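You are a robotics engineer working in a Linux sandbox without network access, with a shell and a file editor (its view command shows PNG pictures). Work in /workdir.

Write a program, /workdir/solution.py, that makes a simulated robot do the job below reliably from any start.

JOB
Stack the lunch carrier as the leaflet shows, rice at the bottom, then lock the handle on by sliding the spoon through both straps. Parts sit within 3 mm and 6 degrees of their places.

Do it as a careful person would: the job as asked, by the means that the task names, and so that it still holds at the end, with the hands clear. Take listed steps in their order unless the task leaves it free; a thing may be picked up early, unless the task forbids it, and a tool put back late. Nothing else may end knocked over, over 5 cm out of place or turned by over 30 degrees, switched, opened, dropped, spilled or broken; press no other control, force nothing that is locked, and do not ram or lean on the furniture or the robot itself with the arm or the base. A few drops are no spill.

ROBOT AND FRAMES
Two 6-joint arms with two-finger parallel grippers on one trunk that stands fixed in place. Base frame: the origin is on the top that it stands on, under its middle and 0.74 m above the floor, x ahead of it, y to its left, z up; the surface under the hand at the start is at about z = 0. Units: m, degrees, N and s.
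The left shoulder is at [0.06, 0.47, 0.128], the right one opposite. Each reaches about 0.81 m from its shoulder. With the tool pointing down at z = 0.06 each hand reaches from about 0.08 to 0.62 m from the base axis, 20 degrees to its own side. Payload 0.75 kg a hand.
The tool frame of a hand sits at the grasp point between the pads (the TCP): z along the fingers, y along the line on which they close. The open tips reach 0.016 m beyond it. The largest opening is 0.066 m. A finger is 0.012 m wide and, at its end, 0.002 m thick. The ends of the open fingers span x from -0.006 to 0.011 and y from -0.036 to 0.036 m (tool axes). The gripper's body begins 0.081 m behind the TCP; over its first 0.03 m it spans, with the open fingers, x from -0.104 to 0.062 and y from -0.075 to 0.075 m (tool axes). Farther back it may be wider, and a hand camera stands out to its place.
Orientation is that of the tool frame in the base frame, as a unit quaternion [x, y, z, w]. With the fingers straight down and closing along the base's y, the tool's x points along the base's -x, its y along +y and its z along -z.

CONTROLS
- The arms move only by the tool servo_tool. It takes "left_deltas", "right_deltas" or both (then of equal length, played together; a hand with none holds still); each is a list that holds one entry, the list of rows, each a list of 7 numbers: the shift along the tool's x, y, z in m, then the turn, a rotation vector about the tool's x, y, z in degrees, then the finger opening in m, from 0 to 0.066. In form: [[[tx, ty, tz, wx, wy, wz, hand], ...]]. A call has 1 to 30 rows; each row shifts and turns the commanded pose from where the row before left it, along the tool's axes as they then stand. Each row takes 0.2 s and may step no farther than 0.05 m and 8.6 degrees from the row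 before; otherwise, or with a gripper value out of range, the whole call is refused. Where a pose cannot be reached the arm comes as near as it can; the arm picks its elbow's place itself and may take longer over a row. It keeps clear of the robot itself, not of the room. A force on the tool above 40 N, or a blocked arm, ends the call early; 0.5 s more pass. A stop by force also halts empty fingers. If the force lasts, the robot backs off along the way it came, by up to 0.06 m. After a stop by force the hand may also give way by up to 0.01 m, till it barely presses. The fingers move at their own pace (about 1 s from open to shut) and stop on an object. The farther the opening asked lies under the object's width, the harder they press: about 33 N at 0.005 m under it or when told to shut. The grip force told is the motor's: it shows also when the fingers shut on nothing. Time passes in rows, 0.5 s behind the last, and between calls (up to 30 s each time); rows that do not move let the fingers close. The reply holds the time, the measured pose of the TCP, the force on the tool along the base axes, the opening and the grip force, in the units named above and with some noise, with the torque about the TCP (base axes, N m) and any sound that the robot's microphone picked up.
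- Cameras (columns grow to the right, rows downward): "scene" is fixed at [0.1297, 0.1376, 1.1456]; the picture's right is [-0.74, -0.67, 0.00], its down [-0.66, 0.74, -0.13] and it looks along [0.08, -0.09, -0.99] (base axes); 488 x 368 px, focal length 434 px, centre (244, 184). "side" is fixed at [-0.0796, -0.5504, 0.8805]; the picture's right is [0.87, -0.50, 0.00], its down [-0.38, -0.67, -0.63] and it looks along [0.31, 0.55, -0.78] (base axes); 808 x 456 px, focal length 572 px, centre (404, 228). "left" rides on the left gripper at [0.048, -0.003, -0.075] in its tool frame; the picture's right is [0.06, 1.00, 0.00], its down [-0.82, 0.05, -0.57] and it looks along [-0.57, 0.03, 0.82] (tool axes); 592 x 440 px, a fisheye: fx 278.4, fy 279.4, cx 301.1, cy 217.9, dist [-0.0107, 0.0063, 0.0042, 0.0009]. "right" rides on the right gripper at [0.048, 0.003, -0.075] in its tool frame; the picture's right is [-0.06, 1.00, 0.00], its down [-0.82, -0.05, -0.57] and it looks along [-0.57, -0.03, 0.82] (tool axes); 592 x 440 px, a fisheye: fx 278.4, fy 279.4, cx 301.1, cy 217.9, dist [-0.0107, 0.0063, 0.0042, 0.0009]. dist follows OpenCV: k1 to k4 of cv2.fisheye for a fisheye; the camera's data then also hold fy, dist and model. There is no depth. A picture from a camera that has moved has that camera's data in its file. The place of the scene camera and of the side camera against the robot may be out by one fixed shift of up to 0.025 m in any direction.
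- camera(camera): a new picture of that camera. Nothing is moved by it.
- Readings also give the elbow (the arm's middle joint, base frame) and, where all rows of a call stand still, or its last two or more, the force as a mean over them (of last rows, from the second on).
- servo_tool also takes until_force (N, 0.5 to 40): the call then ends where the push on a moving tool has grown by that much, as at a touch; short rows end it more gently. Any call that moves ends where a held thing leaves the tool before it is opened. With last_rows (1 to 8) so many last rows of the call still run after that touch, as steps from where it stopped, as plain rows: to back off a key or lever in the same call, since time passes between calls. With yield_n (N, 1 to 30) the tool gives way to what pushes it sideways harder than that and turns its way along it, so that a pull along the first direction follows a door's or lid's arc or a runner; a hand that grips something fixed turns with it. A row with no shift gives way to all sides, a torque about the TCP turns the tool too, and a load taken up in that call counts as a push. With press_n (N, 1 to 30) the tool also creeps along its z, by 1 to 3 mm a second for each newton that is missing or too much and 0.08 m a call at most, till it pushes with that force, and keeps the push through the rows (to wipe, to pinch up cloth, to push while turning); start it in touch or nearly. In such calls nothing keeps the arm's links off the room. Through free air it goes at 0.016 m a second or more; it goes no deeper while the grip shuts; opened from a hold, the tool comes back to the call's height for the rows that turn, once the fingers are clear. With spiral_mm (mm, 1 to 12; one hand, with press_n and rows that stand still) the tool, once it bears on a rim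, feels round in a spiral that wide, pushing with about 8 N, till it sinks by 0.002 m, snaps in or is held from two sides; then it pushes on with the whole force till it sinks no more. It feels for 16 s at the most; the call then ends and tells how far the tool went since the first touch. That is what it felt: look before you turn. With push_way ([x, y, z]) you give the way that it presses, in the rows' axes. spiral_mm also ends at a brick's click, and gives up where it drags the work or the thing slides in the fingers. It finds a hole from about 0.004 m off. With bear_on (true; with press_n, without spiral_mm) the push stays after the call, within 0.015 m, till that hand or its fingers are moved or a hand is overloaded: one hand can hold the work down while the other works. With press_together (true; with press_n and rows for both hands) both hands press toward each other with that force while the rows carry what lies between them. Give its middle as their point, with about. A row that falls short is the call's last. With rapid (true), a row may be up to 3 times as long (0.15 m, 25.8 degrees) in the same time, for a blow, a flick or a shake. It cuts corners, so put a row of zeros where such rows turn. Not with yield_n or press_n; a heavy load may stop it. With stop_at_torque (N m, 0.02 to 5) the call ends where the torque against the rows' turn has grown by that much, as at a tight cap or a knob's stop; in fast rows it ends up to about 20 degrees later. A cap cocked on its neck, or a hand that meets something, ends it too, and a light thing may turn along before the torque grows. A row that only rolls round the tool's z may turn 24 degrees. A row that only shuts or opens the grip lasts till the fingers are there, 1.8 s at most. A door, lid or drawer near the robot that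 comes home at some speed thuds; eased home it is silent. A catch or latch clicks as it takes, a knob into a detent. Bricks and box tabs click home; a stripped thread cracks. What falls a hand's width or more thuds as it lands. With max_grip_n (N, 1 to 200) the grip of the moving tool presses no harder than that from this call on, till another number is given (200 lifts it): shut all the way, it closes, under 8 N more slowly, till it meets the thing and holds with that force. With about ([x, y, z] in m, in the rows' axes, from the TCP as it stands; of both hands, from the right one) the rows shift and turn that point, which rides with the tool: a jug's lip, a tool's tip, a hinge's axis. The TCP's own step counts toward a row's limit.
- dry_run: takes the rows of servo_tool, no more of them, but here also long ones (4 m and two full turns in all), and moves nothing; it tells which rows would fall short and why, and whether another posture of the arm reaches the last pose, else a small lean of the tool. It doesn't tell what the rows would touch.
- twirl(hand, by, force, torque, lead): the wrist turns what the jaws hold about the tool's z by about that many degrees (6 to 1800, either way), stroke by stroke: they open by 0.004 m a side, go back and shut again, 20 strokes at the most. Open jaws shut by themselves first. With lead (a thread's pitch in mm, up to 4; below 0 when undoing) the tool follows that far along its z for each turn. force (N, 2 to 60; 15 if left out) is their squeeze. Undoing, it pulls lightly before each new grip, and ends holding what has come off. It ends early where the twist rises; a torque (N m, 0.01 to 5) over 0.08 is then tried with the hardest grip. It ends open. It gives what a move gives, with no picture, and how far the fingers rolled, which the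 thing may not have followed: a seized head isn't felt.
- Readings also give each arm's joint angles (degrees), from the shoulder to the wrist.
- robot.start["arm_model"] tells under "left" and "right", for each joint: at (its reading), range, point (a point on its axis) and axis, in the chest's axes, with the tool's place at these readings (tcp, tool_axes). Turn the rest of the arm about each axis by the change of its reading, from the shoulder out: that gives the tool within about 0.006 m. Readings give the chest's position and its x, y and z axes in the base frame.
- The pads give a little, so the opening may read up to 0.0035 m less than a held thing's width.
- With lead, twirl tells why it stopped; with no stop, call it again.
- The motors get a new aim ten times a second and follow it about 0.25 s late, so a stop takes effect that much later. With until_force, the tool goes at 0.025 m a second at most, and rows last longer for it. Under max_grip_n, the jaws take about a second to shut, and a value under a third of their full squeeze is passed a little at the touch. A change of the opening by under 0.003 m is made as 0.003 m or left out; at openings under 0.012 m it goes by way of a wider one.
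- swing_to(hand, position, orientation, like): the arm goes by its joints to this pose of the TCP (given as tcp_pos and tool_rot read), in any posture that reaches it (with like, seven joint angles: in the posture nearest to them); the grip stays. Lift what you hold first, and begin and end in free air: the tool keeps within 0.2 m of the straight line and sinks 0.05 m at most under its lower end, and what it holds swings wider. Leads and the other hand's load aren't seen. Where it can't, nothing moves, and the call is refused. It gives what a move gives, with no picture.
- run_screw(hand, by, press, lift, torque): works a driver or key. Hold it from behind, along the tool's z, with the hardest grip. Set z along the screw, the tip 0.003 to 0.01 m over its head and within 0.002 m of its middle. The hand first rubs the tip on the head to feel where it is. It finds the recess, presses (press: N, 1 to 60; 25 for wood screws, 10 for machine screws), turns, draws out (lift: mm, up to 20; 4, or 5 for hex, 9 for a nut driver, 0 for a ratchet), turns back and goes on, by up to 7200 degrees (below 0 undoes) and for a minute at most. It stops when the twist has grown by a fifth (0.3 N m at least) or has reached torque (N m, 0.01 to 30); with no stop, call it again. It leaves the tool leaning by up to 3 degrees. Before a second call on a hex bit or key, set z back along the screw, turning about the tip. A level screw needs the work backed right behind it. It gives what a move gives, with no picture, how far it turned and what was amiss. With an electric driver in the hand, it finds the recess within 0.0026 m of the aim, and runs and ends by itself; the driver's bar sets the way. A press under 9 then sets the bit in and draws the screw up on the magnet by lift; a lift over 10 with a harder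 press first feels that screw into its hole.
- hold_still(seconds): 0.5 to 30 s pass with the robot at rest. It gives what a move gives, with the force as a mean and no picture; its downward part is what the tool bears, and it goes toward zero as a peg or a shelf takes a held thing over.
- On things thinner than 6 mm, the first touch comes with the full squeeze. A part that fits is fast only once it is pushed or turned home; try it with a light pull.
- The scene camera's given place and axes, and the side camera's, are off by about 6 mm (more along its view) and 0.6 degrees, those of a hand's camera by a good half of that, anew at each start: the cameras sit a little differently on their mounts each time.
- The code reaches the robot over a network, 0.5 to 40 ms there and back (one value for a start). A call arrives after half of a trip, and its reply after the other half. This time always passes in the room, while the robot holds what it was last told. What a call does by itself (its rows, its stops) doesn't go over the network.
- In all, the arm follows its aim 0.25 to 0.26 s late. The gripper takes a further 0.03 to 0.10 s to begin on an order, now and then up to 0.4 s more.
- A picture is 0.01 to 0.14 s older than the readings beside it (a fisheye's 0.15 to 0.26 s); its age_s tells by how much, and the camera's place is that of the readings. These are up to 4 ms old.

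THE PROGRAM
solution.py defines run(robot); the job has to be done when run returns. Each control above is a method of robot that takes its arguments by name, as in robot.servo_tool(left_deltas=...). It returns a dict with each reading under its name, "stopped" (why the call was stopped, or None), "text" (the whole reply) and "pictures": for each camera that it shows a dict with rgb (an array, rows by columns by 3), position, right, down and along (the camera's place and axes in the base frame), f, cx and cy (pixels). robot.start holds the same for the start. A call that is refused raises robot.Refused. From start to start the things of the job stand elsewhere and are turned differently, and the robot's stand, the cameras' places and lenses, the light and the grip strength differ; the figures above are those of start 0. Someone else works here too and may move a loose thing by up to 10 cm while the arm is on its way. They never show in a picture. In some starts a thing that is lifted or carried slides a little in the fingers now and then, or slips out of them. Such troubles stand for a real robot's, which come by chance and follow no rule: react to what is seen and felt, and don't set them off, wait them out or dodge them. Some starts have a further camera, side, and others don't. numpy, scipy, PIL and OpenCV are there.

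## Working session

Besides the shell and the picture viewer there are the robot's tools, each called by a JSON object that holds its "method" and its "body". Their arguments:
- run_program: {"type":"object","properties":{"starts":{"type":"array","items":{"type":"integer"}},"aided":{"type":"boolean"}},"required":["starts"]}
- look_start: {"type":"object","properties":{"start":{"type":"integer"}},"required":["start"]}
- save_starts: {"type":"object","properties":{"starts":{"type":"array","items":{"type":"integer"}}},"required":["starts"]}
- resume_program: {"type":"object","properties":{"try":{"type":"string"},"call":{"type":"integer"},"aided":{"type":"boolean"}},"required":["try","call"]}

Start 0 reads:
time_s: 0.0
left_tcp_pos: [0.3399, 0.0949, 0.2601]
left_tool_rot: [0.002, 1.0, 0.006, -0.004]
left_wrist_force: [0.4, -0.7, -0.6]
left_ft_torque: [0.03, -0.02, 0.0]
left_opening: 0.0659
left_finger_force: 0.1
left_joint angles: [53.3, 25.7, 0.0, 47.4, 0.0, 107.7, 53.0]
left_elbow: [0.1701, 0.323, 0.373]
right_tcp_pos: [0.3958, -0.4707, 0.2558]
right_tool_rot: [0.0, 1.0, 0.001, -0.008]
right_wrist_force: [-0.5, -0.2, 1.0]
right_ft_torque: [0.02, 0.01, 0.03]
right_opening: 0.0659
right_finger_force: 0.0
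right_joint angles: [-0.2, -3.7, 0.0, 89.0, 0.1, 95.6, -0.2]
right_elbow: [0.1, -0.4699, 0.431]
chest position: [-0.0, 0.0, 0.1278]
chest axes: [[1.0, 0.0, 0.0], [0.0, 1.0, 0.0], [0.0, 0.0, 1.0]]
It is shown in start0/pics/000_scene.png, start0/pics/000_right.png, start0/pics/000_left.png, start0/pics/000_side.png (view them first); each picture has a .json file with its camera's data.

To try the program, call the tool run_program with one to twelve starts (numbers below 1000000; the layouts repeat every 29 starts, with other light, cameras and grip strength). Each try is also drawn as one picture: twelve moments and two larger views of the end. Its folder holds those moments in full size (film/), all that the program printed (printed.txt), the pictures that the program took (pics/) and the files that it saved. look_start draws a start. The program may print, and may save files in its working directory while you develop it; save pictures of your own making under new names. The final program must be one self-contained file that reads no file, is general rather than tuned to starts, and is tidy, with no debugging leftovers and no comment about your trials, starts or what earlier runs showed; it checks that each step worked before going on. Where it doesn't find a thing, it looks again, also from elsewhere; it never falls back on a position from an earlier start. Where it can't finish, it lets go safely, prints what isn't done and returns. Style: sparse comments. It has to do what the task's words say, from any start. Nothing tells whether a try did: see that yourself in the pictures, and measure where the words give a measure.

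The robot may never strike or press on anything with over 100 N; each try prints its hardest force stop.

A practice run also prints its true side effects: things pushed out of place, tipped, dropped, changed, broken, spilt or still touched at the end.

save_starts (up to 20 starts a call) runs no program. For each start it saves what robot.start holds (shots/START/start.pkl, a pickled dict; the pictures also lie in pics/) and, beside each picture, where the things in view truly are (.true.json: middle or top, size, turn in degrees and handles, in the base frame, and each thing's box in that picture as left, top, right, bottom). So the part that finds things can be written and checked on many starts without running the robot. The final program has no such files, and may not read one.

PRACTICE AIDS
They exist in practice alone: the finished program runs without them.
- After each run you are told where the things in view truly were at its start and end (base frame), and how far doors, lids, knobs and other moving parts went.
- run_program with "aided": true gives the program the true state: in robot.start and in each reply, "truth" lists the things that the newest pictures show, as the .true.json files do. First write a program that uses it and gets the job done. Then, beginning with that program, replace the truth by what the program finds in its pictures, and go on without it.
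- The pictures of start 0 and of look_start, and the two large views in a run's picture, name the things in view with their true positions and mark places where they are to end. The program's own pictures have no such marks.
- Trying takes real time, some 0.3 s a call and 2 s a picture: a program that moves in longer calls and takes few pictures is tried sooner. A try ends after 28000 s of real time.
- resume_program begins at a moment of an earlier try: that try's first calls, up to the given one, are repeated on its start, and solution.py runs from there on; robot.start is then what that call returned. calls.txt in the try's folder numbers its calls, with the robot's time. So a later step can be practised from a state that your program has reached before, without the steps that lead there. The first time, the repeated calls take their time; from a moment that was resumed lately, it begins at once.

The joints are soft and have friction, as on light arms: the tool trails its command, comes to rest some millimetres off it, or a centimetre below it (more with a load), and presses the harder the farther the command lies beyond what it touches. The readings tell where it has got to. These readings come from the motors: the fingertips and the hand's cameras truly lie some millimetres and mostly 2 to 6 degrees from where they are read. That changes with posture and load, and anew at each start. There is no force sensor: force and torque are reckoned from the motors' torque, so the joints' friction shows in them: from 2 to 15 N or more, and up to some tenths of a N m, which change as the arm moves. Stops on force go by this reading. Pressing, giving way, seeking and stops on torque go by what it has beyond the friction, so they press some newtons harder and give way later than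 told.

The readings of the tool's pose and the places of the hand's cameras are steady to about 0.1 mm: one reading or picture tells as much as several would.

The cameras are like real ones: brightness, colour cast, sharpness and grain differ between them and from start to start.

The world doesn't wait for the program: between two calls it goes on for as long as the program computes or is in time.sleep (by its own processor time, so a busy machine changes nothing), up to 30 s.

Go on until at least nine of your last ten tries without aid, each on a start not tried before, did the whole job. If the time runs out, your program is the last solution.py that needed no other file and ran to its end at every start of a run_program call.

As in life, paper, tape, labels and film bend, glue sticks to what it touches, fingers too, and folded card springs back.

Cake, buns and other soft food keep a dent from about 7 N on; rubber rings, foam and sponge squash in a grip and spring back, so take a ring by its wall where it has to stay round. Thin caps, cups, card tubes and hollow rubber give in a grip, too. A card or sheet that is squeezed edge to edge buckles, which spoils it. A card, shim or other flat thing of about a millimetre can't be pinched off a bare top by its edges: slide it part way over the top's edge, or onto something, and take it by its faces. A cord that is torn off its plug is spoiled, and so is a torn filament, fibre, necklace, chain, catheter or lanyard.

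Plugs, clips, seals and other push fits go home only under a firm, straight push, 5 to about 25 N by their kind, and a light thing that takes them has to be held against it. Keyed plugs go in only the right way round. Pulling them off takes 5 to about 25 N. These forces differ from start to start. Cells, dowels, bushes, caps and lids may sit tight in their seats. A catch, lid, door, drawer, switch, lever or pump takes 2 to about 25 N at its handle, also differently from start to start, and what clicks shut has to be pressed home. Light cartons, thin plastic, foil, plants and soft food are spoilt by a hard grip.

```bash
cd /workdir; ls -laR . | head -60; for f in start0/pics/*.json; do echo $f; cat $f; echo; done
```

```text
.:
total 16
drwxr-xr-x  4 agent agent 4096 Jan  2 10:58 .
drwxr-xr-x 22 root  root  4096 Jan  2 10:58 ..
drwxr-xr-x  2 agent agent 4096 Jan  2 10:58 pics
drwxr-xr-x  3 agent agent 4096 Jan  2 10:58 start0

./pics:
total 8
drwxr-xr-x 2 agent agent 4096 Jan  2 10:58 .
drwxr-xr-x 4 agent agent 4096 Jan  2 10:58 ..

./start0:
total 12
drwxr-xr-x 3 agent agent 4096 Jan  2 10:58 .
drwxr-xr-x 4 agent agent 4096 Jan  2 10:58 ..
drwxr-xr-x 2 agent agent 4096 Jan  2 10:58 pics

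./start0/pics:
total 1744
drwxr-xr-x 2 agent agent   4096 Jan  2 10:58 .
drwxr-xr-x 3 agent agent   4096 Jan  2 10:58 ..
-rw-r--r-- 1 agent agent    274 Jan  1  1970 000_left.json
-rw-r--r-- 1 agent agent 433460 Jan  1  1970 000_left.png
-rw-r--r-- 1 agent agent    275 Jan  1  1970 000_right.json
-rw-r--r-- 1 agent agent 385854 Jan  1  1970 000_right.png
-rw-r--r-- 1 agent agent    198 Jan  1  1970 000_scene.json
-rw-r--r-- 1 agent agent 296904 Jan  1  1970 000_scene.png
-rw-r--r-- 1 agent agent    199 Jan  1  1970 000_side.json
-rw-r--r-- 1 agent agent 635240 Jan  1  1970 000_side.png
start0/pics/000_left.json
{"position": [0.2937, 0.0908, 0.3339], "right": [-0.0564, 0.9984, 0.0132], "down": [0.8223, 0.0389, 0.5677], "along": [0.5663, 0.0428, -0.8231], "f": 278.4, "cx": 301.1, "cy": 217.9, "fy": 279.4, "dist": [-0.0107, 0.0063, 0.0042, 0.0009], "model": "fisheye", "age_s": 0.221}
start0/pics/000_right.json
{"position": [0.3496, -0.4682, 0.3323], "right": [0.0595, 0.9982, 0.0016], "down": [0.827, -0.0502, 0.5599], "along": [0.5591, -0.0319, -0.8285], "f": 278.4, "cx": 301.1, "cy": 217.9, "fy": 279.4, "dist": [-0.0107, 0.0063, 0.0042, 0.0009], "model": "fisheye", "age_s": 0.218}
start0/pics/000_scene.json
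{"position": [0.1297, 0.1376, 1.1456], "right": [-0.7445, -0.6677, 0.0], "down": [-0.6623, 0.7385, -0.1264], "along": [0.0844, -0.0941, -0.992], "f": 433.5, "cx": 244.0, "cy": 184.0, "age_s": 0.098}
start0/pics/000_side.json
{"position": [-0.0796, -0.5504, 0.8805], "right": [0.8686, -0.4955, 0.0], "down": [-0.3844, -0.6739, -0.6309], "along": [0.3126, 0.548, -0.7758], "f": 571.5, "cx": 404.0, "cy": 228.0, "age_s": 0.087}
```

View /workdir/start0/pics/000_scene.png

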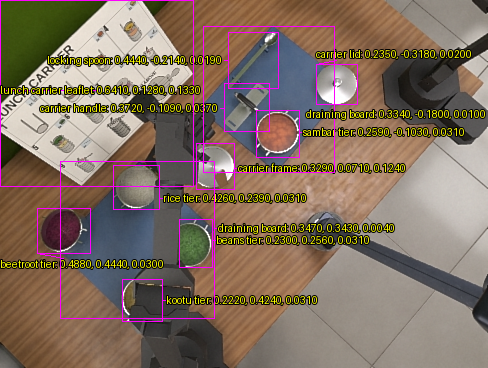

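View /workdir/start0/pics/000_side.png

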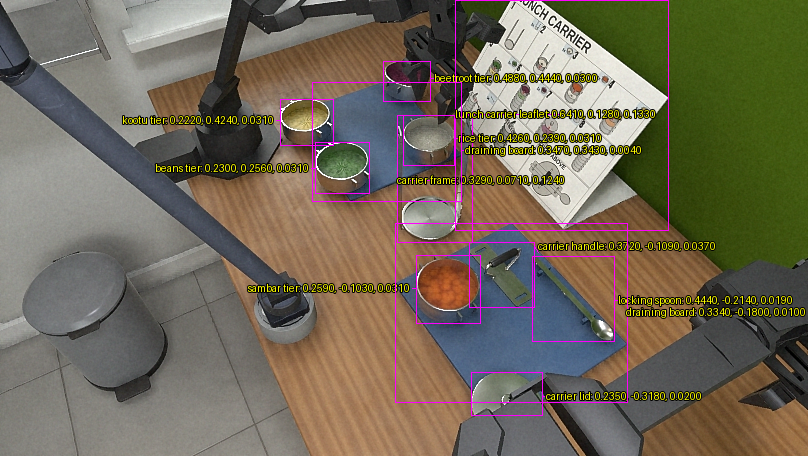

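View /workdir/start0/pics/000_left.png

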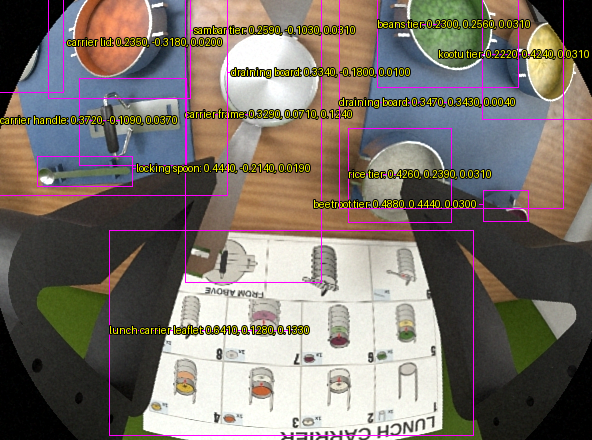

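View /workdir/start0/pics/000_right.png

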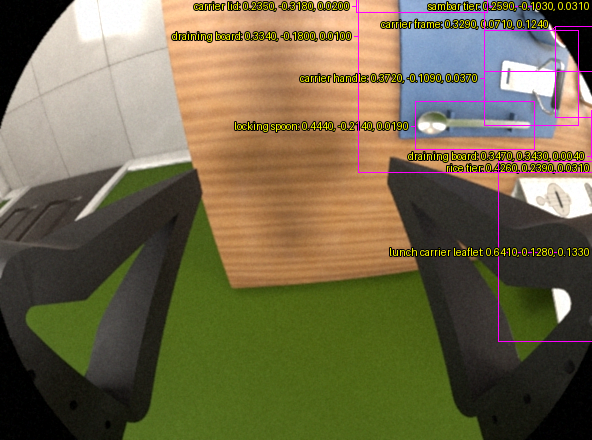

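{"method": "save_starts", "body": {"starts": [0,1,2,3,4,5,6,7,8,9,10,11,12,13,14]}}

```text
shots/0: start.pkl, pics/000_scene.true.json, pics/000_right.true.json, pics/000_left.true.json, pics/000_side.true.json
shots/1: start.pkl, pics/000_scene.true.json, pics/000_right.true.json, pics/000_left.true.json, pics/000_side.true.json
shots/2: start.pkl, pics/000_scene.true.json, pics/000_right.true.json, pics/000_left.true.json, pics/000_side.true.json
shots/3: start.pkl, pics/000_scene.true.json, pics/000_right.true.json, pics/000_left.true.json, pics/000_side.true.json
shots/4: start.pkl, pics/000_scene.true.json, pics/000_right.true.json, pics/000_left.true.json, pics/000_side.true.json
shots/5: start.pkl, pics/000_scene.true.json, pics/000_right.true.json, pics/000_left.true.json, pics/000_side.true.json
shots/6: start.pkl, pics/000_scene.true.json, pics/000_right.true.json, pics/000_left.true.json, pics/000_side.true.json
shots/7: start.pkl, pics/000_scene.true.json, pics/000_right.true.json, pics/000_left.true.json, pics/000_side.true.json
shots/8: start.pkl, pics/000_scene.true.json, pics/000_right.true.json, pics/000_left.true.json, pics/000_side.true.json
shots/9: start.pkl, pics/000_scene.true.json, pics/000_right.true.json, pics/000_left.true.json, pics/000_side.true.json
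shots/10: start.pkl, pics/000_scene.true.json, pics/000_right.true.json, pics/000_left.true.json, pics/000_side.true.json
shots/11: start.pkl, pics/000_scene.true.json, pics/000_right.true.json, pics/000_left.true.json, pics/000_side.true.json
shots/12: start.pkl, pics/000_scene.true.json, pics/000_right.true.json, pics/000_left.true.json, pics/000_side.true.json
shots/13: start.pkl, pics/000_scene.true.json, pics/000_right.true.json, pics/000_left.true.json, pics/000_side.true.json
shots/14: start.pkl, pics/000_scene.true.json, pics/000_right.true.json, pics/000_left.true.json, pics/000_side.true.json
```

```bash
cd /workdir; nproc; free -g; python3 -c "import cv2, scipy, numpy, PIL, sys; print(cv2.__version__, scipy.__version__, numpy.__version__, PIL.__version__, sys.version)"; pip list 2>/dev/null | head -50
```

```text
2
               total        used        free      shared  buff/cache   available
Mem:               3           0           3           0           0           3
Swap:              0           0           0
4.12.0 1.16.1 2.3.5 12.3.0 3.13.15 (main, Aug  5 2026, 12:25:43) [GCC 15.3.0]
```

```bash
cd /workdir; ls -R shots/0; for f in shots/0/pics/*.true.json; do echo $f; cat $f; echo; done; python3 -c "
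import pickle
d=pickle.load(open('shots/0/start.pkl','rb'))
for k,v in d.items():
    if k=='pictures':
        for c,p in v.items(): print(c,{kk:(vv.shape if hasattr(vv,'shape') else vv) for kk,vv in p.items()})
    else: print(repr(k),v)
"
```

```text
shots/0:
pics
start.pkl

shots/0/pics:
000_left.json
000_left.png
000_left.true.json
000_right.json
000_right.png
000_right.true.json
000_scene.json
000_scene.png
000_scene.true.json
000_side.json
000_side.png
000_side.true.json
shots/0/pics/000_left.true.json
{"time_s": 0.0, "things": [{"name": "carrier frame", "centre": [0.329, 0.071, 0.124], "size": [0.122, 0.112, 0.248], "yaw": 164.0, "tilt": 0, "foot_top_z": [0.0, 0.248], "box": [185, -49, 321, 282]}, {"name": "rice tier", "centre": [0.426, 0.239, 0.031], "size": [0.128, 0.108, 0.045], "yaw": 81.0, "tilt": 0, "foot_top_z": [0.008, 0.053], "box": [348, 128, 451, 222]}, {"name": "sambar tier", "centre": [0.259, -0.103, 0.031], "size": [0.128, 0.108, 0.045], "yaw": -88.0, "tilt": 0, "foot_top_z": [0.008, 0.053], "box": [48, -41, 190, 98]}, {"name": "kootu tier", "centre": [0.222, 0.424, 0.031], "size": [0.128, 0.108, 0.045], "yaw": -69.0, "tilt": 0, "foot_top_z": [0.008, 0.053], "box": [482, -8, 594, 119]}, {"name": "beans tier", "centre": [0.23, 0.256, 0.031], "size": [0.128, 0.108, 0.045], "yaw": -76.0, "tilt": 0, "foot_top_z": [0.008, 0.053], "box": [377, -41, 518, 87]}, {"name": "beetroot tier", "centre": [0.488, 0.444, 0.03], "size": [0.128, 0.108, 0.045], "yaw": -153.0, "tilt": 10, "foot_top_z": [-0.006, 0.066], "box": [483, 190, 528, 221]}, {"name": "carrier lid", "centre": [0.235, -0.318, 0.02], "size": [0.11, 0.11, 0.024], "yaw": 113.0, "tilt": 0, "foot_top_z": [0.008, 0.032], "box": [-1, -9, 63, 92]}, {"name": "carrier handle", "centre": [0.372, -0.109, 0.037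], "size": [0.144, 0.083, 0.058], "yaw": -88.0, "tilt": 0, "foot_top_z": [0.008, 0.066], "box": [79, 78, 186, 165]}, {"name": "locking spoon", "centre": [0.444, -0.214, 0.019], "size": [0.201, 0.03, 0.008], "yaw": -88.0, "tilt": 0, "foot_top_z": [0.015, 0.023], "box": [37, 156, 132, 186]}, {"name": "lunch carrier leaflet", "centre": [0.641, 0.128, 0.133], "size": [0.42, 0.193, 0.265], "yaw": -91.0, "tilt": 0, "foot_top_z": [0.0, 0.265], "box": [109, 230, 473, 435]}, {"name": "draining board", "centre": [0.347, 0.343, 0.004], "size": [0.31, 0.27, 0.008], "yaw": -90.0, "tilt": 0, "foot_top_z": [0.0, 0.008], "box": [339, -8, 563, 208]}, {"name": "draining board", "centre": [0.334, -0.18, 0.01], "size": [0.31, 0.27, 0.02], "yaw": -88.0, "tilt": 0, "foot_top_z": [0.0, 0.02], "box": [-6, -47, 227, 195]}]}
shots/0/pics/000_right.true.json
{"time_s": 0.0, "things": [{"name": "carrier frame", "centre": [0.329, 0.071, 0.124], "size": [0.122, 0.112, 0.248], "yaw": 164.0, "tilt": 0, "foot_top_z": [0.0, 0.248], "box": [555, 26, 609, 117]}, {"name": "rice tier", "centre": [0.426, 0.239, 0.031], "size": [0.128, 0.108, 0.045], "yaw": 81.0, "tilt": 0, "foot_top_z": [0.008, 0.053], "box": [603, 122, 616, 159]}, {"name": "sambar tier", "centre": [0.259, -0.103, 0.031], "size": [0.128, 0.108, 0.045], "yaw": -88.0, "tilt": 0, "foot_top_z": [0.008, 0.053], "box": [484, -65, 598, 71]}, {"name": "kootu tier", "centre": [0.222, 0.424, 0.031], "size": [0.128, 0.108, 0.045], "yaw": -69.0, "tilt": 0, "foot_top_z": [0.008, 0.053]}, {"name": "beans tier", "centre": [0.23, 0.256, 0.031], "size": [0.128, 0.108, 0.045], "yaw": -76.0, "tilt": 0, "foot_top_z": [0.008, 0.053]}, {"name": "beetroot tier", "centre": [0.488, 0.444, 0.03], "size": [0.128, 0.108, 0.045], "yaw": -153.0, "tilt": 10, "foot_top_z":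 [-0.006, 0.066]}, {"name": "carrier lid", "centre": [0.235, -0.318, 0.02], "size": [0.11, 0.11, 0.024], "yaw": 113.0, "tilt": 0, "foot_top_z": [0.008, 0.032], "box": [356, -99, 487, 12]}, {"name": "carrier handle", "centre": [0.372, -0.109, 0.037], "size": [0.144, 0.083, 0.058], "yaw": -88.0, "tilt": 0, "foot_top_z": [0.008, 0.066], "box": [484, 30, 578, 125]}, {"name": "locking spoon", "centre": [0.444, -0.214, 0.019], "size": [0.201, 0.03, 0.008], "yaw": -88.0, "tilt": 0, "foot_top_z": [0.015, 0.023], "box": [415, 101, 534, 149]}, {"name": "lunch carrier leaflet", "centre": [0.641, 0.128, 0.133], "size": [0.42, 0.193, 0.265], "yaw": -91.0, "tilt": 0, "foot_top_z": [0.0, 0.265], "box": [498, 161, 618, 341]}, {"name": "draining board", "centre": [0.347, 0.343, 0.004], "size": [0.31, 0.27, 0.008], "yaw": -90.0, "tilt": 0, "foot_top_z": [0.0, 0.008], "box": [591, 110, 616, 158]}, {"name": "draining board", "centre": [0.334, -0.18, 0.01], "size": [0.31, 0.27, 0.02], "yaw": -88.0, "tilt": 0, "foot_top_z": [0.0, 0.02], "box": [358, -94, 613, 172]}]}
shots/0/pics/000_scene.true.json
{"time_s": 0.0, "things": [{"name": "carrier frame", "centre": [0.329, 0.071, 0.124], "size": [0.122, 0.112, 0.248], "yaw": 164.0, "tilt": 0, "foot_top_z": [0.0, 0.248], "box": [196, 143, 234, 189]}, {"name": "rice tier", "centre": [0.426, 0.239, 0.031], "size": [0.128, 0.108, 0.045], "yaw": 81.0, "tilt": 0, "foot_top_z": [0.008, 0.053], "box": [113, 165, 159, 209]}, {"name": "sambar tier", "centre": [0.259, -0.103, 0.031], "size": [0.128, 0.108, 0.045], "yaw": -88.0, "tilt": 0, "foot_top_z": [0.008, 0.053], "box": [256, 110, 299, 157]}, {"name": "kootu tier", "centre": [0.222, 0.424, 0.031], "size": [0.128, 0.108, 0.045], "yaw": -69.0, "tilt": 0, "foot_top_z": [0.008, 0.053], "box": [122, 279, 162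, 321]}, {"name": "beans tier", "centre": [0.23, 0.256, 0.031], "size": [0.128, 0.108, 0.045], "yaw": -76.0, "tilt": 0, "foot_top_z": [0.008, 0.053], "box": [179, 219, 212, 267]}, {"name": "beetroot tier", "centre": [0.488, 0.444, 0.03], "size": [0.128, 0.108, 0.045], "yaw": -153.0, "tilt": 10, "foot_top_z": [-0.006, 0.066], "box": [37, 208, 90, 253]}, {"name": "carrier lid", "centre": [0.235, -0.318, 0.02], "size": [0.11, 0.11, 0.024], "yaw": 113.0, "tilt": 0, "foot_top_z": [0.008, 0.032], "box": [316, 64, 357, 104]}, {"name": "carrier handle", "centre": [0.372, -0.109, 0.037], "size": [0.144, 0.083, 0.058], "yaw": -88.0, "tilt": 0, "foot_top_z": [0.008, 0.066], "box": [224, 83, 269, 131]}, {"name": "locking spoon", "centre": [0.444, -0.214, 0.019], "size": [0.201, 0.03, 0.008], "yaw": -88.0, "tilt": 0, "foot_top_z": [0.015, 0.023], "box": [228, 32, 278, 88]}, {"name": "lunch carrier leaflet", "centre": [0.641, 0.128, 0.133], "size": [0.42, 0.193, 0.265], "yaw": -91.0, "tilt": 0, "foot_top_z": [0.0, 0.265], "box": [0, 0, 193, 186]}, {"name": "draining board", "centre": [0.347, 0.343, 0.004], "size": [0.31, 0.27, 0.008], "yaw": -90.0, "tilt": 0, "foot_top_z": [0.0, 0.008], "box": [60, 161, 214, 318]}, {"name": "draining board", "centre": [0.334, -0.18, 0.01], "size": [0.31, 0.27, 0.02], "yaw": -88.0, "tilt": 0, "foot_top_z": [0.0, 0.02], "box": [203, 26, 334, 172]}]}
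shots/0/pics/000_side.true.json
{"time_s": 0.0, "things": [{"name": "carrier frame", "centre": [0.329, 0.071, 0.124], "size": [0.122, 0.112, 0.248], "yaw": 164.0, "tilt": 0, "foot_top_z": [0.0, 0.248], "box": [397, 115, 472, 242]}, {"name": "rice tier", "centre": [0.426, 0.239, 0.031], "size": [0.128, 0.108, 0.045], "yaw": 81.0, "tilt": 0, "foot_top_z": [0.008, 0.053], "box": [403, 115, 454, 165]}, {"name": "sambar tier", "centre": [0.259, -0.103, 0.031], "size": [0.128, 0.108, 0.045], "yaw": -88.0, "tilt": 0, "foot_top_z": [0.008, 0.053], "box": [416, 255, 480, 323]}, {"name": "kootu tier", "centre": [0.222, 0.424, 0.031], "size": [0.128, 0.108, 0.045], "yaw": -69.0, "tilt": 0, "foot_top_z": [0.008, 0.053], "box": [280, 99, 333, 145]}, {"name": "beans tier", "centre": [0.23, 0.256, 0.031], "size": [0.128, 0.108, 0.045], "yaw": -76.0, "tilt": 0, "foot_top_z": [0.008, 0.053], "box": [315, 142, 369, 193]}, {"name": "beetroot tier", "centre": [0.488, 0.444, 0.03], "size": [0.128, 0.108, 0.045], "yaw": -153.0, "tilt": 10, "foot_top_z": [-0.006, 0.066], "box": [383, 61, 430, 101]}, {"name": "carrier lid", "centre": [0.235, -0.318, 0.02], "size": [0.11, 0.11, 0.024], "yaw": 113.0, "tilt": 0, "foot_top_z": [0.008, 0.032], "box": [471, 372, 542, 415]}, {"name": "carrier handle", "centre": [0.372, -0.109, 0.037], "size": [0.144, 0.083, 0.058], "yaw": -88.0, "tilt": 0, "foot_top_z": [0.008, 0.066], "box": [469, 242, 534, 307]}, {"name": "locking spoon", "centre": [0.444, -0.214, 0.019], "size": [0.201, 0.03, 0.008], "yaw": -88.0, "tilt": 0, "foot_top_z": [0.015, 0.023], "box": [532, 256, 614, 341]}, {"name": "lunch carrier leaflet", "centre": [0.641, 0.128, 0.133], "size": [0.42, 0.193, 0.265], "yaw": -91.0, "tilt": 0, "foot_top_z": [0.0, 0.265], "box": [455, 0, 668, 230]}, {"name":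 "draining board", "centre": [0.347, 0.343, 0.004], "size": [0.31, 0.27, 0.008], "yaw": -90.0, "tilt": 0, "foot_top_z": [0.0, 0.008], "box": [312, 82, 461, 201]}, {"name": "draining board", "centre": [0.334, -0.18, 0.01], "size": [0.31, 0.27, 0.02], "yaw": -88.0, "tilt": 0, "foot_top_z": [0.0, 0.02], "box": [395, 223, 627, 402]}]}
'stopped' None
'text' time_s: 0.0
left_tcp_pos: [0.3399, 0.0949, 0.2601]
left_tool_rot: [0.002, 1.0, 0.006, -0.004]
left_wrist_force: [0.4, -0.7, -0.6]
left_ft_torque: [0.03, -0.02, 0.0]
left_opening: 0.0659
left_finger_force: 0.1
left_joint angles: [53.3, 25.7, 0.0, 47.4, 0.0, 107.7, 53.0]
left_elbow: [0.1701, 0.323, 0.373]
right_tcp_pos: [0.3958, -0.4707, 0.2558]
right_tool_rot: [0.0, 1.0, 0.001, -0.008]
right_wrist_force: [-0.5, -0.2, 1.0]
right_ft_torque: [0.02, 0.01, 0.03]
right_opening: 0.0659
right_finger_force: 0.0
right_joint angles: [-0.2, -3.7, 0.0, 89.0, 0.1, 95.6, -0.2]
right_elbow: [0.1, -0.4699, 0.431]
chest position: [-0.0, 0.0, 0.1278]
chest axes: [[1.0, 0.0, 0.0], [0.0, 1.0, 0.0], [0.0, 0.0, 1.0]]
'time_s' 0.0
'left_tcp_pos' [0.3399, 0.0949, 0.2601]
'left_tool_rot' [0.002, 1.0, 0.006, -0.004]
'left_wrist_force' [0.4, -0.7, -0.6]
'left_ft_torque' [0.03, -0.02, 0.0]
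'left_opening' 0.0659
'left_finger_force' 0.1
'left_joint angles' [53.3, 25.7, 0.0, 47.4, 0.0, 107.7, 53.0]
'left_elbow' [0.1701, 0.323, 0.373]
'right_tcp_pos' [0.3958, -0.4707, 0.2558]
'right_tool_rot' [0.0, 1.0, 0.001, -0.008]
'right_wrist_force' [-0.5, -0.2, 1.0]
'right_ft_torque' [0.02, 0.01, 0.03]
'right_opening' 0.0659
'right_finger_force' 0.0
'right_joint angles' [-0.2, -3.7, 0.0, 89.0, 0.1, 95.6, -0.2]
'right_elbow' [0.1, -0.4699, 0.431]
'chest position' [-0.0, 0.0, 0.1278]
'chest axes' [[1.0, 0.0, 0.0], [0.0, 1.0, 0.0], [0.0, 0.0, 1.0]]
scene {'position': (3,), 'right': (3,), 'down': (3,), 'along': (3,), 'f': 433.5, 'cx': 244.0, 'cy': 184.0, 'age_s': 0.098, 'rgb': (368, 488, 3)}
right {'position': (3,), 'right': (3,), 'down': (3,), 'along': (3,), 'f': 278.4, 'cx': 301.1, 'cy': 217.9, 'fy': 279.4, 'dist': (4,), 'model': 'fisheye', 'age_s': 0.218, 'rgb': (440, 592, 3)}
left {'position': (3,), 'right': (3,), 'down': (3,), 'along': (3,), 'f': 278.4, 'cx': 301.1, 'cy': 217.9, 'fy': 279.4, 'dist': (4,), 'model': 'fisheye', 'age_s': 0.221, 'rgb': (440, 592, 3)}
side {'position': (3,), 'right': (3,), 'down': (3,), 'along': (3,), 'f': 571.5, 'cx': 404.0, 'cy': 228.0, 'age_s': 0.087, 'rgb': (456, 808, 3)}
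'arm_model' {'left': {'at': [53.3, 25.71, 0.0, 47.39, -0.04, 107.72, 53.03], 'range': [[-175.0, 175.0], [-104.0, 70.0], [0.0, 0.0], [2.0, 178.0], [-175.0, 175.0], [-105.0, 126.0], [-175.0, 175.0]], 'point': [[0.06, 0.47, -0.048], [0.06, 0.47, 0.0], [0.06, 0.47, 0.0], [0.1698, 0.3226, 0.2445], [0.2842, 0.1692, 0.3026], [0.3414, 0.0925, 0.3317], [0.3405, 0.0937, 0.227]], 'axis': [[0.0, 0.0, -1.0], [0.8018, 0.5976, 0.0], [0.0, 0.0, 0.0], [0.8018, 0.5976, 0.0], [-0.5718, 0.7672, -0.2907], [0.8016, 0.5978, 0.0007], [0.008, -0.0119, 0.9999]], 'slides': [False, False, False, False, False, False, False], 'tcp': [0.3399, 0.0949, 0.132], 'tool_axes': [[-1.0, 0.0036, 0.0073], [0.0037, 0.9999, 0.0119], [-0.0072, 0.0119, -0.9999]]}, 'right': {'at': [-0.17, -3.69, 0.0, 89.02, 0.11, 95.63, -0.19], 'range': [[-175.0, 175.0], [-104.0, 70.0], [0.0, 0.0], [2.0, 178.0], [-175.0, 175.0], [-105.0, 126.0], [-175.0, 175.0]], 'point': [[0.06, -0.47, -0.048], [0.06, -0.47, 0.0], [0.06, -0.47, 0.0], [0.1001, -0.4701, 0.3032], [0.2995, -0.4707, 0.3195], [0.3991, -0.471, 0.3276], [0.3974, -0.4708, 0.2229]], 'axis': [[0.0, 0.0, 1.0], [0.003, 1.0, 0.0], [0.0, 0.0, 0.0], [0.003, 1.0, 0.0], [0.9967, -0.003, 0.0813], [0.0028, 1.0, 0.002], [-0.0168, 0.002, -0.9999]], 'slides': [False, False, False, False, False, False, False], 'tcp': [0.3958, -0.4706, 0.1279], 'tool_axes': [[-0.9999, 0.0002, 0.016], [0.0003, 1.0, 0.002], [-0.016, 0.002, -0.9999]]}}
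```

```bash
cd /workdir; python3 -c "
import json
for s in range(15):
    d=json.load(open(f'shots/{s}/pics/000_scene.true.json'))
    print('--',s)
    for t in d['things']:
        print('  ',t['name'][:14].ljust(14),t['centre'],t['size'],t['yaw'],t['tilt'],t['foot_top_z'])
" | head -210
```

```text
-- 0
   carrier frame  [0.329, 0.071, 0.124] [0.122, 0.112, 0.248] 164.0 0 [0.0, 0.248]
   rice tier      [0.426, 0.239, 0.031] [0.128, 0.108, 0.045] 81.0 0 [0.008, 0.053]
   sambar tier    [0.259, -0.103, 0.031] [0.128, 0.108, 0.045] -88.0 0 [0.008, 0.053]
   kootu tier     [0.222, 0.424, 0.031] [0.128, 0.108, 0.045] -69.0 0 [0.008, 0.053]
   beans tier     [0.23, 0.256, 0.031] [0.128, 0.108, 0.045] -76.0 0 [0.008, 0.053]
   beetroot tier  [0.488, 0.444, 0.03] [0.128, 0.108, 0.045] -153.0 10 [-0.006, 0.066]
   carrier lid    [0.235, -0.318, 0.02] [0.11, 0.11, 0.024] 113.0 0 [0.008, 0.032]
   carrier handle [0.372, -0.109, 0.037] [0.144, 0.083, 0.058] -88.0 0 [0.008, 0.066]
   locking spoon  [0.444, -0.214, 0.019] [0.201, 0.03, 0.008] -88.0 0 [0.015, 0.023]
   lunch carrier  [0.641, 0.128, 0.133] [0.42, 0.193, 0.265] -91.0 0 [0.0, 0.265]
   draining board [0.347, 0.343, 0.004] [0.31, 0.27, 0.008] -90.0 0 [0.0, 0.008]
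   draining board [0.334, -0.18, 0.01] [0.31, 0.27, 0.02] -88.0 0 [0.0, 0.02]
-- 1
   carrier frame  [0.296, 0.074, 0.124] [0.122, 0.112, 0.248] 157.0 0 [0.0, 0.248]
   rice tier      [0.355, 0.255, 0.031] [0.128, 0.108, 0.045] -165.0 0 [0.008, 0.053]
   sambar tier    [0.23, -0.107, 0.031] [0.128, 0.108, 0.045] -89.0 0 [0.008, 0.053]
   kootu tier     [0.243, 0.488, 0.031] [0.128, 0.108, 0.045] 79.0 0 [0.008, 0.053]
   beans tier     [0.189, 0.288, 0.028] [0.128, 0.108, 0.045] 175.0 7 [-0.003, 0.059]
   beetroot tier  [0.472, 0.495, 0.031] [0.128, 0.108, 0.045] 99.0 0 [0.008, 0.053]
   carrier lid    [0.26, -0.338, 0.02] [0.11, 0.11, 0.024] -12.0 0 [0.008, 0.032]
   carrier handle [0.385, -0.115, 0.037] [0.144, 0.083, 0.058] -90.0 0 [0.008, 0.066]
   locking spoon  [0.453, -0.223, 0.019] [0.201, 0.03, 0.008] -90.0 0 [0.015, 0.023]
   draining board [0.345, -0.185, 0.01] [0.31, 0.27, 0.02] -90.0 0 [0.0, 0.02]
   lunch carrier  [0.62, 0.086, 0.133] [0.42, 0.193, 0.265] -94.0 0 [0.0, 0.265]
   draining board [0.345, 0.345, 0.004] [0.31, 0.27, 0.008] -90.0 0 [0.0, 0.008]
-- 2
   carrier frame  [0.283, 0.072, 0.124] [0.122, 0.112, 0.248] 172.0 0 [0.0, 0.248]
   rice tier      [0.438, 0.265, 0.031] [0.128, 0.108, 0.045] 130.0 0 [0.008, 0.053]
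   sambar tier    [0.231, -0.116, 0.031] [0.128, 0.108, 0.045] 155.0 0 [0.008, 0.053]
   kootu tier     [0.269, 0.443, 0.031] [0.128, 0.108, 0.045] 14.0 0 [0.008, 0.053]
   beans tier     [0.228, 0.24, 0.031] [0.128, 0.108, 0.045] 41.0 0 [0.008, 0.053]
   beetroot tier  [0.467, 0.451, 0.031] [0.128, 0.108, 0.045] 49.0 0 [0.008, 0.053]
   carrier lid    [0.316, -0.344, 0.02] [0.11, 0.11, 0.024] -31.0 0 [0.008, 0.032]
   carrier handle [0.374, -0.117, 0.037] [0.144, 0.083, 0.058] -84.0 0 [0.008, 0.066]
   locking spoon  [0.452, -0.218, 0.019] [0.201, 0.03, 0.008] -84.0 0 [0.015, 0.023]
   draining board [0.341, -0.191, 0.01] [0.31, 0.27, 0.02] -84.0 0 [0.0, 0.02]
   lunch carrier  [0.63, 0.08, 0.133] [0.42, 0.193, 0.265] -90.0 0 [0.0, 0.265]
   draining board [0.345, 0.345, 0.004] [0.31, 0.27, 0.008] -90.0 0 [0.0, 0.008]
-- 3
   carrier frame  [0.363, 0.096, 0.124] [0.122, 0.112, 0.248] 17.0 0 [0.0, 0.248]
   rice tier      [0.431, 0.297, 0.031] [0.128, 0.108, 0.045] -21.0 0 [0.008, 0.053]
   sambar tier    [0.229, -0.087, 0.031] [0.128, 0.108, 0.045] 71.0 0 [0.008, 0.053]
   kootu tier     [0.258, 0.46, 0.031] [0.128, 0.108, 0.045] 83.0 0 [0.008, 0.053]
   beans tier     [0.212, 0.302, 0.031] [0.128, 0.108, 0.045] -6.0 0 [0.008, 0.053]
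   beetroot tier  [0.431, 0.506, 0.031] [0.128, 0.108, 0.045] -179.0 0 [0.008, 0.053]
   carrier lid    [0.338, -0.346, 0.019] [0.11, 0.11, 0.024] -74.0 9 [-0.003, 0.042]
   carrier handle [0.385, -0.115, 0.037] [0.144, 0.083, 0.058] -90.0 0 [0.008, 0.066]
   locking spoon  [0.453, -0.223, 0.019] [0.201, 0.03, 0.008] -90.0 0 [0.015, 0.023]
   draining board [0.345, -0.185, 0.01] [0.31, 0.27, 0.02] -90.0 0 [0.0, 0.02]
   lunch carrier  [0.63, 0.039, 0.133] [0.42, 0.193, 0.265] -92.0 0 [0.0, 0.265]
   draining board [0.345, 0.368, 0.004] [0.31, 0.27, 0.008] -97.0 0 [0.0, 0.008]
-- 4
   carrier frame  [0.31, 0.08, 0.124] [0.122, 0.112, 0.248] -90.0 0 [0.0, 0.248]
   rice tier      [0.434, 0.255, 0.031] [0.128, 0.108, 0.045] 81.0 0 [0.008, 0.053]
   sambar tier    [0.207, -0.084, 0.03] [0.128, 0.108, 0.045] -35.0 10 [-0.006, 0.067]
   kootu tier     [0.223, 0.485, 0.031] [0.128, 0.108, 0.045] -108.0 0 [0.008, 0.053]
   beans tier     [0.278, 0.294, 0.031] [0.128, 0.108, 0.045] -99.0 0 [0.008, 0.053]
   beetroot tier  [0.438, 0.469, 0.031] [0.128, 0.108, 0.045] 107.0 0 [0.008, 0.053]
   carrier lid    [0.314, -0.297, 0.02] [0.11, 0.11, 0.024] 35.0 0 [0.008, 0.032]
   carrier handle [0.385, -0.115, 0.037] [0.144, 0.083, 0.058] -90.0 0 [0.008, 0.066]
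   locking spoon  [0.453, -0.223, 0.019] [0.201, 0.03, 0.008] -90.0 0 [0.015, 0.023]
   lunch carrier  [0.627, 0.074, 0.133] [0.42, 0.193, 0.265] -93.0 0 [0.0, 0.265]
   draining board [0.345, -0.185, 0.01] [0.31, 0.27, 0.02] -90.0 0 [0.0, 0.02]
   draining board [0.332, 0.354, 0.004] [0.31, 0.27, 0.008] -90.0 0 [0.0, 0.008]
-- 5
   carrier frame  [0.31, 0.08, 0.124] [0.122, 0.112, 0.248] -90.0 0 [0.0, 0.248]
   rice tier      [0.449, 0.181, 0.029] [0.128, 0.108, 0.045] 174.0 9 [-0.002, 0.061]
   sambar tier    [0.273, -0.105, 0.031] [0.128, 0.108, 0.045] -90.0 0 [0.008, 0.053]
   kootu tier     [0.23, 0.513, 0.029] [0.128, 0.108, 0.045] 109.0 8 [-0.004, 0.062]
   beans tier     [0.267, 0.235, 0.031] [0.128, 0.108, 0.045] -75.0 0 [0.008, 0.053]
   beetroot tier  [0.489, 0.478, 0.029] [0.128, 0.108, 0.045] -161.0 9 [-0.005, 0.063]
   carrier lid    [0.248, -0.265, 0.02] [0.11, 0.11, 0.024] -152.0 0 [0.008, 0.032]
   carrier handle [0.385, -0.115, 0.037] [0.144, 0.083, 0.058] -90.0 0 [0.008, 0.066]
   locking spoon  [0.453, -0.222, 0.019] [0.201, 0.03, 0.008] -90.0 0 [0.015, 0.023]
   draining board [0.345, -0.185, 0.01] [0.31, 0.27, 0.02] -90.0 0 [0.0, 0.02]
   draining board [0.345, 0.345, 0.004] [0.31, 0.27, 0.008] -90.0 0 [0.0, 0.008]
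   lunch carrier  [0.641, 0.077, 0.133] [0.42, 0.193, 0.265] -90.0 0 [0.0, 0.265]
-- 6
   carrier frame  [0.31, 0.08, 0.124] [0.122, 0.112, 0.248] -90.0 0 [0.0, 0.248]
   rice tier      [0.421, 0.28, 0.031] [0.128, 0.108, 0.045] -97.0 0 [0.008, 0.053]
   sambar tier    [0.232, -0.139, 0.031] [0.128, 0.108, 0.045] -172.0 0 [0.008, 0.053]
   kootu tier     [0.239, 0.486, 0.031] [0.128, 0.108, 0.045] 148.0 0 [0.008, 0.053]
   beans tier     [0.287, 0.284, 0.031] [0.128, 0.108, 0.045] 70.0 0 [0.008, 0.053]
   beetroot tier  [0.45, 0.462, 0.031] [0.128, 0.108, 0.045] 19.0 0 [0.008, 0.053]
   carrier lid    [0.322, -0.334, 0.02] [0.11, 0.11, 0.024] 78.0 0 [0.008, 0.032]
   carrier handle [0.417, -0.051, 0.037] [0.144, 0.083, 0.058] -177.0 0 [0.008, 0.066]
   locking spoon  [0.456, -0.234, 0.019] [0.201, 0.03, 0.008] -89.0 0 [0.015, 0.023]
   draining board [0.347, -0.199, 0.01] [0.31, 0.27, 0.02] -89.0 0 [0.0, 0.02]
   lunch carrier  [0.636, 0.146, 0.133] [0.42, 0.193, 0.265] -88.0 0 [0.0, 0.265]
   draining board [0.359, 0.368, 0.004] [0.31, 0.27, 0.008] -97.0 0 [0.0, 0.008]
-- 7
   carrier frame  [0.273, 0.081, 0.124] [0.122, 0.112, 0.248] 169.0 0 [0.0, 0.248]
   rice tier      [0.433, 0.205, 0.031] [0.128, 0.108, 0.045] -77.0 0 [0.008, 0.053]
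   sambar tier    [0.229, -0.119, 0.031] [0.128, 0.108, 0.045] 93.0 0 [0.008, 0.053]
   kootu tier     [0.273, 0.425, 0.031] [0.128, 0.108, 0.045] -90.0 0 [0.008, 0.053]
   beans tier     [0.196, 0.245, 0.029] [0.128, 0.108, 0.045] -46.0 8 [-0.005, 0.063]
   beetroot tier  [0.426, 0.499, 0.031] [0.128, 0.108, 0.045] 150.0 0 [0.008, 0.053]
   carrier lid    [0.332, -0.298, 0.02] [0.11, 0.11, 0.024] 145.0 0 [0.008, 0.032]
   carrier handle [0.372, -0.115, 0.037] [0.144, 0.083, 0.058] -85.0 0 [0.008, 0.066]
   locking spoon  [0.449, -0.217, 0.019] [0.201, 0.03, 0.008] -85.0 0 [0.015, 0.023]
   draining board [0.338, -0.188, 0.01] [0.31, 0.27, 0.02] -85.0 0 [0.0, 0.02]
   draining board [0.345, 0.345, 0.004] [0.31, 0.27, 0.008] -90.0 0 [0.0, 0.008]
   lunch carrier  [0.633, 0.1, 0.133] [0.42, 0.193, 0.265] -89.0 0 [0.0, 0.265]
-- 8
   carrier frame  [0.323, 0.075, 0.124] [0.122, 0.112, 0.248] 84.0 0 [0.0, 0.248]
   rice tier      [0.427, 0.243, 0.031] [0.128, 0.108, 0.045] 27.0 0 [0.008, 0.053]
   sambar tier    [0.239, -0.097, 0.031] [0.128, 0.108, 0.045] -11.0 0 [0.008, 0.053]
   kootu tier     [0.256, 0.48, 0.031] [0.128, 0.108, 0.045] -150.0 0 [0.008, 0.053]
   beans tier     [0.216, 0.279, 0.031] [0.128, 0.108, 0.045] -173.0 0 [0.008, 0.053]
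   beetroot tier  [0.48, 0.42, 0.03] [0.128, 0.108, 0.045] 117.0 9 [-0.005, 0.064]
   carrier lid    [0.246, -0.256, 0.02] [0.11, 0.11, 0.024] 126.0 0 [0.008, 0.032]
   carrier handle [0.385, -0.115, 0.037] [0.144, 0.083, 0.058] -90.0 0 [0.008, 0.066]
   locking spoon  [0.453, -0.223, 0.019] [0.201, 0.03, 0.008] -90.0 0 [0.015, 0.023]
   draining board [0.345, -0.185, 0.01] [0.31, 0.27, 0.02] -90.0 0 [0.0, 0.02]
   draining board [0.338, 0.345, 0.004] [0.31, 0.27, 0.008] -90.0 0 [0.0, 0.008]
   lunch carrier  [0.633, 0.083, 0.133] [0.42, 0.193, 0.265] -91.0 0 [0.0, 0.265]
-- 9
   carrier frame  [0.31, 0.08, 0.124] [0.122, 0.112, 0.248] -90.0 0 [0.0, 0.248]
   rice tier      [0.435, 0.257, 0.031] [0.128, 0.108, 0.045] -94.0 0 [0.008, 0.053]
   sambar tier    [0.223, -0.063, 0.031] [0.128, 0.108, 0.045] -176.0 0 [0.008, 0.053]
   kootu tier     [0.239, 0.461, 0.031] [0.128, 0.108, 0.045] -38.0 10 [-0.007, 0.068]
   beans tier     [0.295, 0.228, 0.031] [0.128, 0.108, 0.045] -5.0 0 [0.008, 0.053]
   beetroot tier  [0.416, 0.457, 0.031] [0.128, 0.108, 0.045] 61.0 0 [0.008, 0.053]
   carrier lid    [0.262, -0.318, 0.02] [0.11, 0.11, 0.024] -87.0 0 [0.008, 0.032]
   carrier handle [0.385, -0.115, 0.037] [0.144, 0.083, 0.058] -90.0 0 [0.008, 0.066]
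   locking spoon  [0.453, -0.223, 0.019] [0.201, 0.03, 0.008] -90.0 0 [0.015, 0.023]
   lunch carrier  [0.636, 0.099, 0.133] [0.42, 0.193, 0.265] -91.0 0 [0.0, 0.265]
   draining board [0.345, -0.185, 0.01] [0.31, 0.27, 0.02] -90.0 0 [0.0, 0.02]
   draining board [0.368, 0.341, 0.004] [0.31, 0.27, 0.008] -94.0 0 [0.0, 0.008]
-- 10
   carrier frame  [0.279, 0.084, 0.124] [0.122, 0.112, 0.248] -145.0 0 [0.0, 0.248]
   rice tier      [0.454, 0.205, 0.031] [0.128, 0.108, 0.045] -86.0 0 [0.008, 0.053]
   sambar tier    [0.246, -0.12, 0.031] [0.128, 0.108, 0.045] -172.0 0 [0.008, 0.053]
   kootu tier     [0.355, 0.385, 0.031] [0.128, 0.108, 0.045] -18.0 0 [0.008, 0.053]
   beans tier     [0.188, 0.29, 0.027] [0.128, 0.108, 0.045] -165.0 6 [-0.003, 0.058]
   beetroot tier  [0.458, 0.422, 0.031] [0.128, 0.108, 0.045] 157.0 0 [0.008, 0.053]
   carrier lid    [0.257, -0.289, 0.02] [0.11, 0.11, 0.024] 14.0 0 [0.008, 0.032]
   carrier handle [0.394, -0.115, 0.037] [0.144, 0.083, 0.058] -92.0 0 [0.008, 0.066]
   locking spoon  [0.458, -0.225, 0.019] [0.201, 0.03, 0.008] -92.0 0 [0.015, 0.023]
   draining board [0.352, -0.183, 0.01] [0.31, 0.27, 0.02] -92.0 0 [0.0, 0.02]
   lunch carrier  [0.641, 0.078, 0.133] [0.42, 0.193, 0.265] -89.0 0 [0.0, 0.265]
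   draining board [0.352, 0.345, 0.004] [0.31, 0.27, 0.008] -88.0 0 [0.0, 0.008]
-- 11
   carrier frame  [0.25, 0.112, 0.124] [0.122, 0.112, 0.248] 99.0 0 [0.0, 0.248]
   rice tier      [0.444, 0.212, 0.031] [0.128, 0.108, 0.045] 75.0 0 [0.008, 0.053]
   sambar tier    [0.214, -0.073, 0.031] [0.128, 0.108, 0.045] -42.0 0 [0.008, 0.053]
   kootu tier     [0.276, 0.468, 0.031] [0.128, 0.108, 0.045] 149.0 0 [0.008, 0.053]
   beans tier     [0.268, 0.28, 0.031] [0.128, 0.108, 0.045] -92.0 0 [0.008, 0.053]
   beetroot tier  [0.464, 0.409, 0.031] [0.128, 0.108, 0.045] 48.0 0 [0.008, 0.053]
   carrier lid    [0.241, -0.283, 0.02] [0.11, 0.11, 0.024] -155.0 0 [0.008, 0.032]
   carrier handle [0.385, -0.115, 0.037] [0.144, 0.083, 0.058] -90.0 0 [0.008, 0.066]
   locking spoon  [0.453, -0.223, 0.019] [0.201, 0.03, 0.008] -90.0 0 [0.015, 0.023]
   draining board [0.345, -0.185, 0.01] [0.31, 0.27, 0.02] -90.0 0 [0.0, 0.02]
   draining board [0.343, 0.357, 0.004] [0.31, 0.27, 0.008] -92.0 0 [0.0, 0.008]
   lunch carrier  [0.643, 0.055, 0.133] [0.42, 0.193, 0.265] -91.0 0 [0.0, 0.265]
-- 12
   carrier frame  [0.304, 0.096, 0.124] [0.122, 0.112, 0.248] 85.0 0 [0.0, 0.248]
   rice tier      [0.448, 0.28, 0.031] [0.128, 0.108, 0.045] 7.0 0 [0.008, 0.053]
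   sambar tier    [0.216, -0.09, 0.031] [0.128, 0.108, 0.045] -35.0 0 [0.008, 0.053]
   kootu tier     [0.286, 0.426, 0.031] [0.128, 0.108, 0.045] -91.0 0 [0.008, 0.053]
   beans tier     [0.241, 0.262, 0.031] [0.128, 0.108, 0.045] -68.0 0 [0.008, 0.053]
   beetroot tier  [0.485, 0.493, 0.031] [0.128, 0.108, 0.045] 139.0 0 [0.008, 0.053]
   carrier lid    [0.34, -0.304, 0.02] [0.11, 0.11, 0.024] 6.0 0 [0.008, 0.032]
   carrier handle [0.371, -0.104, 0.037] [0.144, 0.083, 0.058] -87.0 0 [0.008, 0.066]
   locking spoon  [0.444, -0.208, 0.019] [0.201, 0.03, 0.008] -87.0 0 [0.015, 0.023]
   draining board [0.334, -0.175, 0.01] [0.31, 0.27, 0.02] -87.0 0 [0.0, 0.02]
   lunch carrier  [0.63, 0.08, 0.133] [0.42, 0.193, 0.265] -90.0 0 [0.0, 0.265]
   draining board [0.357, 0.345, 0.004] [0.31, 0.27, 0.008] -91.0 0 [0.0, 0.008]
-- 13
   carrier frame  [0.311, 0.08, 0.124] [0.122, 0.112, 0.248] -91.0 0 [0.0, 0.248]
   rice tier      [0.43, 0.263, 0.031] [0.128, 0.108, 0.045] -36.0 0 [0.008, 0.053]
   sambar tier    [0.204, -0.075, 0.03] [0.128, 0.108, 0.045] 36.0 9 [-0.006, 0.066]
   kootu tier     [0.292, 0.469, 0.031] [0.128, 0.108, 0.045] 171.0 0 [0.008, 0.053]
   beans tier     [0.26, 0.228, 0.031] [0.128, 0.108, 0.045] -87.0 0 [0.008, 0.053]
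   beetroot tier  [0.489, 0.433, 0.029] [0.128, 0.108, 0.045] 79.0 9 [-0.003, 0.062]
   carrier lid    [0.261, -0.296, 0.02] [0.11, 0.11, 0.024] 123.0 0 [0.008, 0.032]
   carrier handle [0.385, -0.115, 0.037] [0.144, 0.083, 0.058] -90.0 0 [0.008, 0.066]
   locking spoon  [0.453, -0.222, 0.019] [0.201, 0.03, 0.008] -90.0 0 [0.015, 0.023]
   draining board [0.345, -0.185, 0.01] [0.31, 0.27, 0.02] -90.0 0 [0.0, 0.02]
   lunch carrier  [0.633, 0.084, 0.133] [0.42, 0.193, 0.265] -89.0 0 [0.0, 0.265]
   draining board [0.345, 0.345, 0.004] [0.31, 0.27, 0.008] -90.0 0 [0.0, 0.008]
-- 14
   carrier frame  [0.272, 0.084, 0.124] [0.122, 0.112, 0.248] 111.0 0 [0.0, 0.248]
   rice tier      [0.417, 0.265, 0.031] [0.128, 0.108, 0.045] -90.0 0 [0.008, 0.053]
   sambar tier    [0.283, -0.088, 0.031] [0.128, 0.108, 0.045] -94.0 0 [0.008, 0.053]
   kootu tier     [0.239, 0.505, 0.03] [0.128, 0.108, 0.045] 24.0 10 [-0.005, 0.065]
   beans tier     [0.196, 0.263, 0.029] [0.128, 0.108, 0.045] 89.0 8 [-0.001, 0.059]
   beetroot tier  [0.463, 0.434, 0.031] [0.128, 0.108, 0.045] 65.0 0 [0.008, 0.053]
   carrier lid    [0.24, -0.251, 0.02] [0.11, 0.11, 0.024] 56.0 0 [0.008, 0.032]
   carrier handle [0.394, -0.106, 0.037] [0.144, 0.083, 0.058] -94.0 0 [0.008, 0.066]
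   locking spoon  [0.455, -0.218, 0.019] [0.201, 0.03, 0.008] -94.0 0 [0.015, 0.023]
   lunch carrier  [0.625, 0.097, 0.133] [0.42, 0.193, 0.265] -86.0 0 [0.0, 0.265]
   draining board [0.345, 0.345, 0.004] [0.31, 0.27, 0.008] -90.0 0 [0.0, 0.008]
   draining board [0.349, -0.173, 0.01] [0.31, 0.27, 0.02] -94.0 0 [0.0, 0.02]
```

```bash
cd /workdir; mkdir -p v; python3 -c "
import cv2, numpy as np
for c in ['side','left','scene']:
    im=cv2.imread(f'shots/0/pics/000_{c}.png')
    cv2.imwrite(f'v/{c}0.png',cv2.resize(im,None,fx=2,fy=2,interpolation=cv2.INTER_CUBIC))
"
```

```text
(no output)
```

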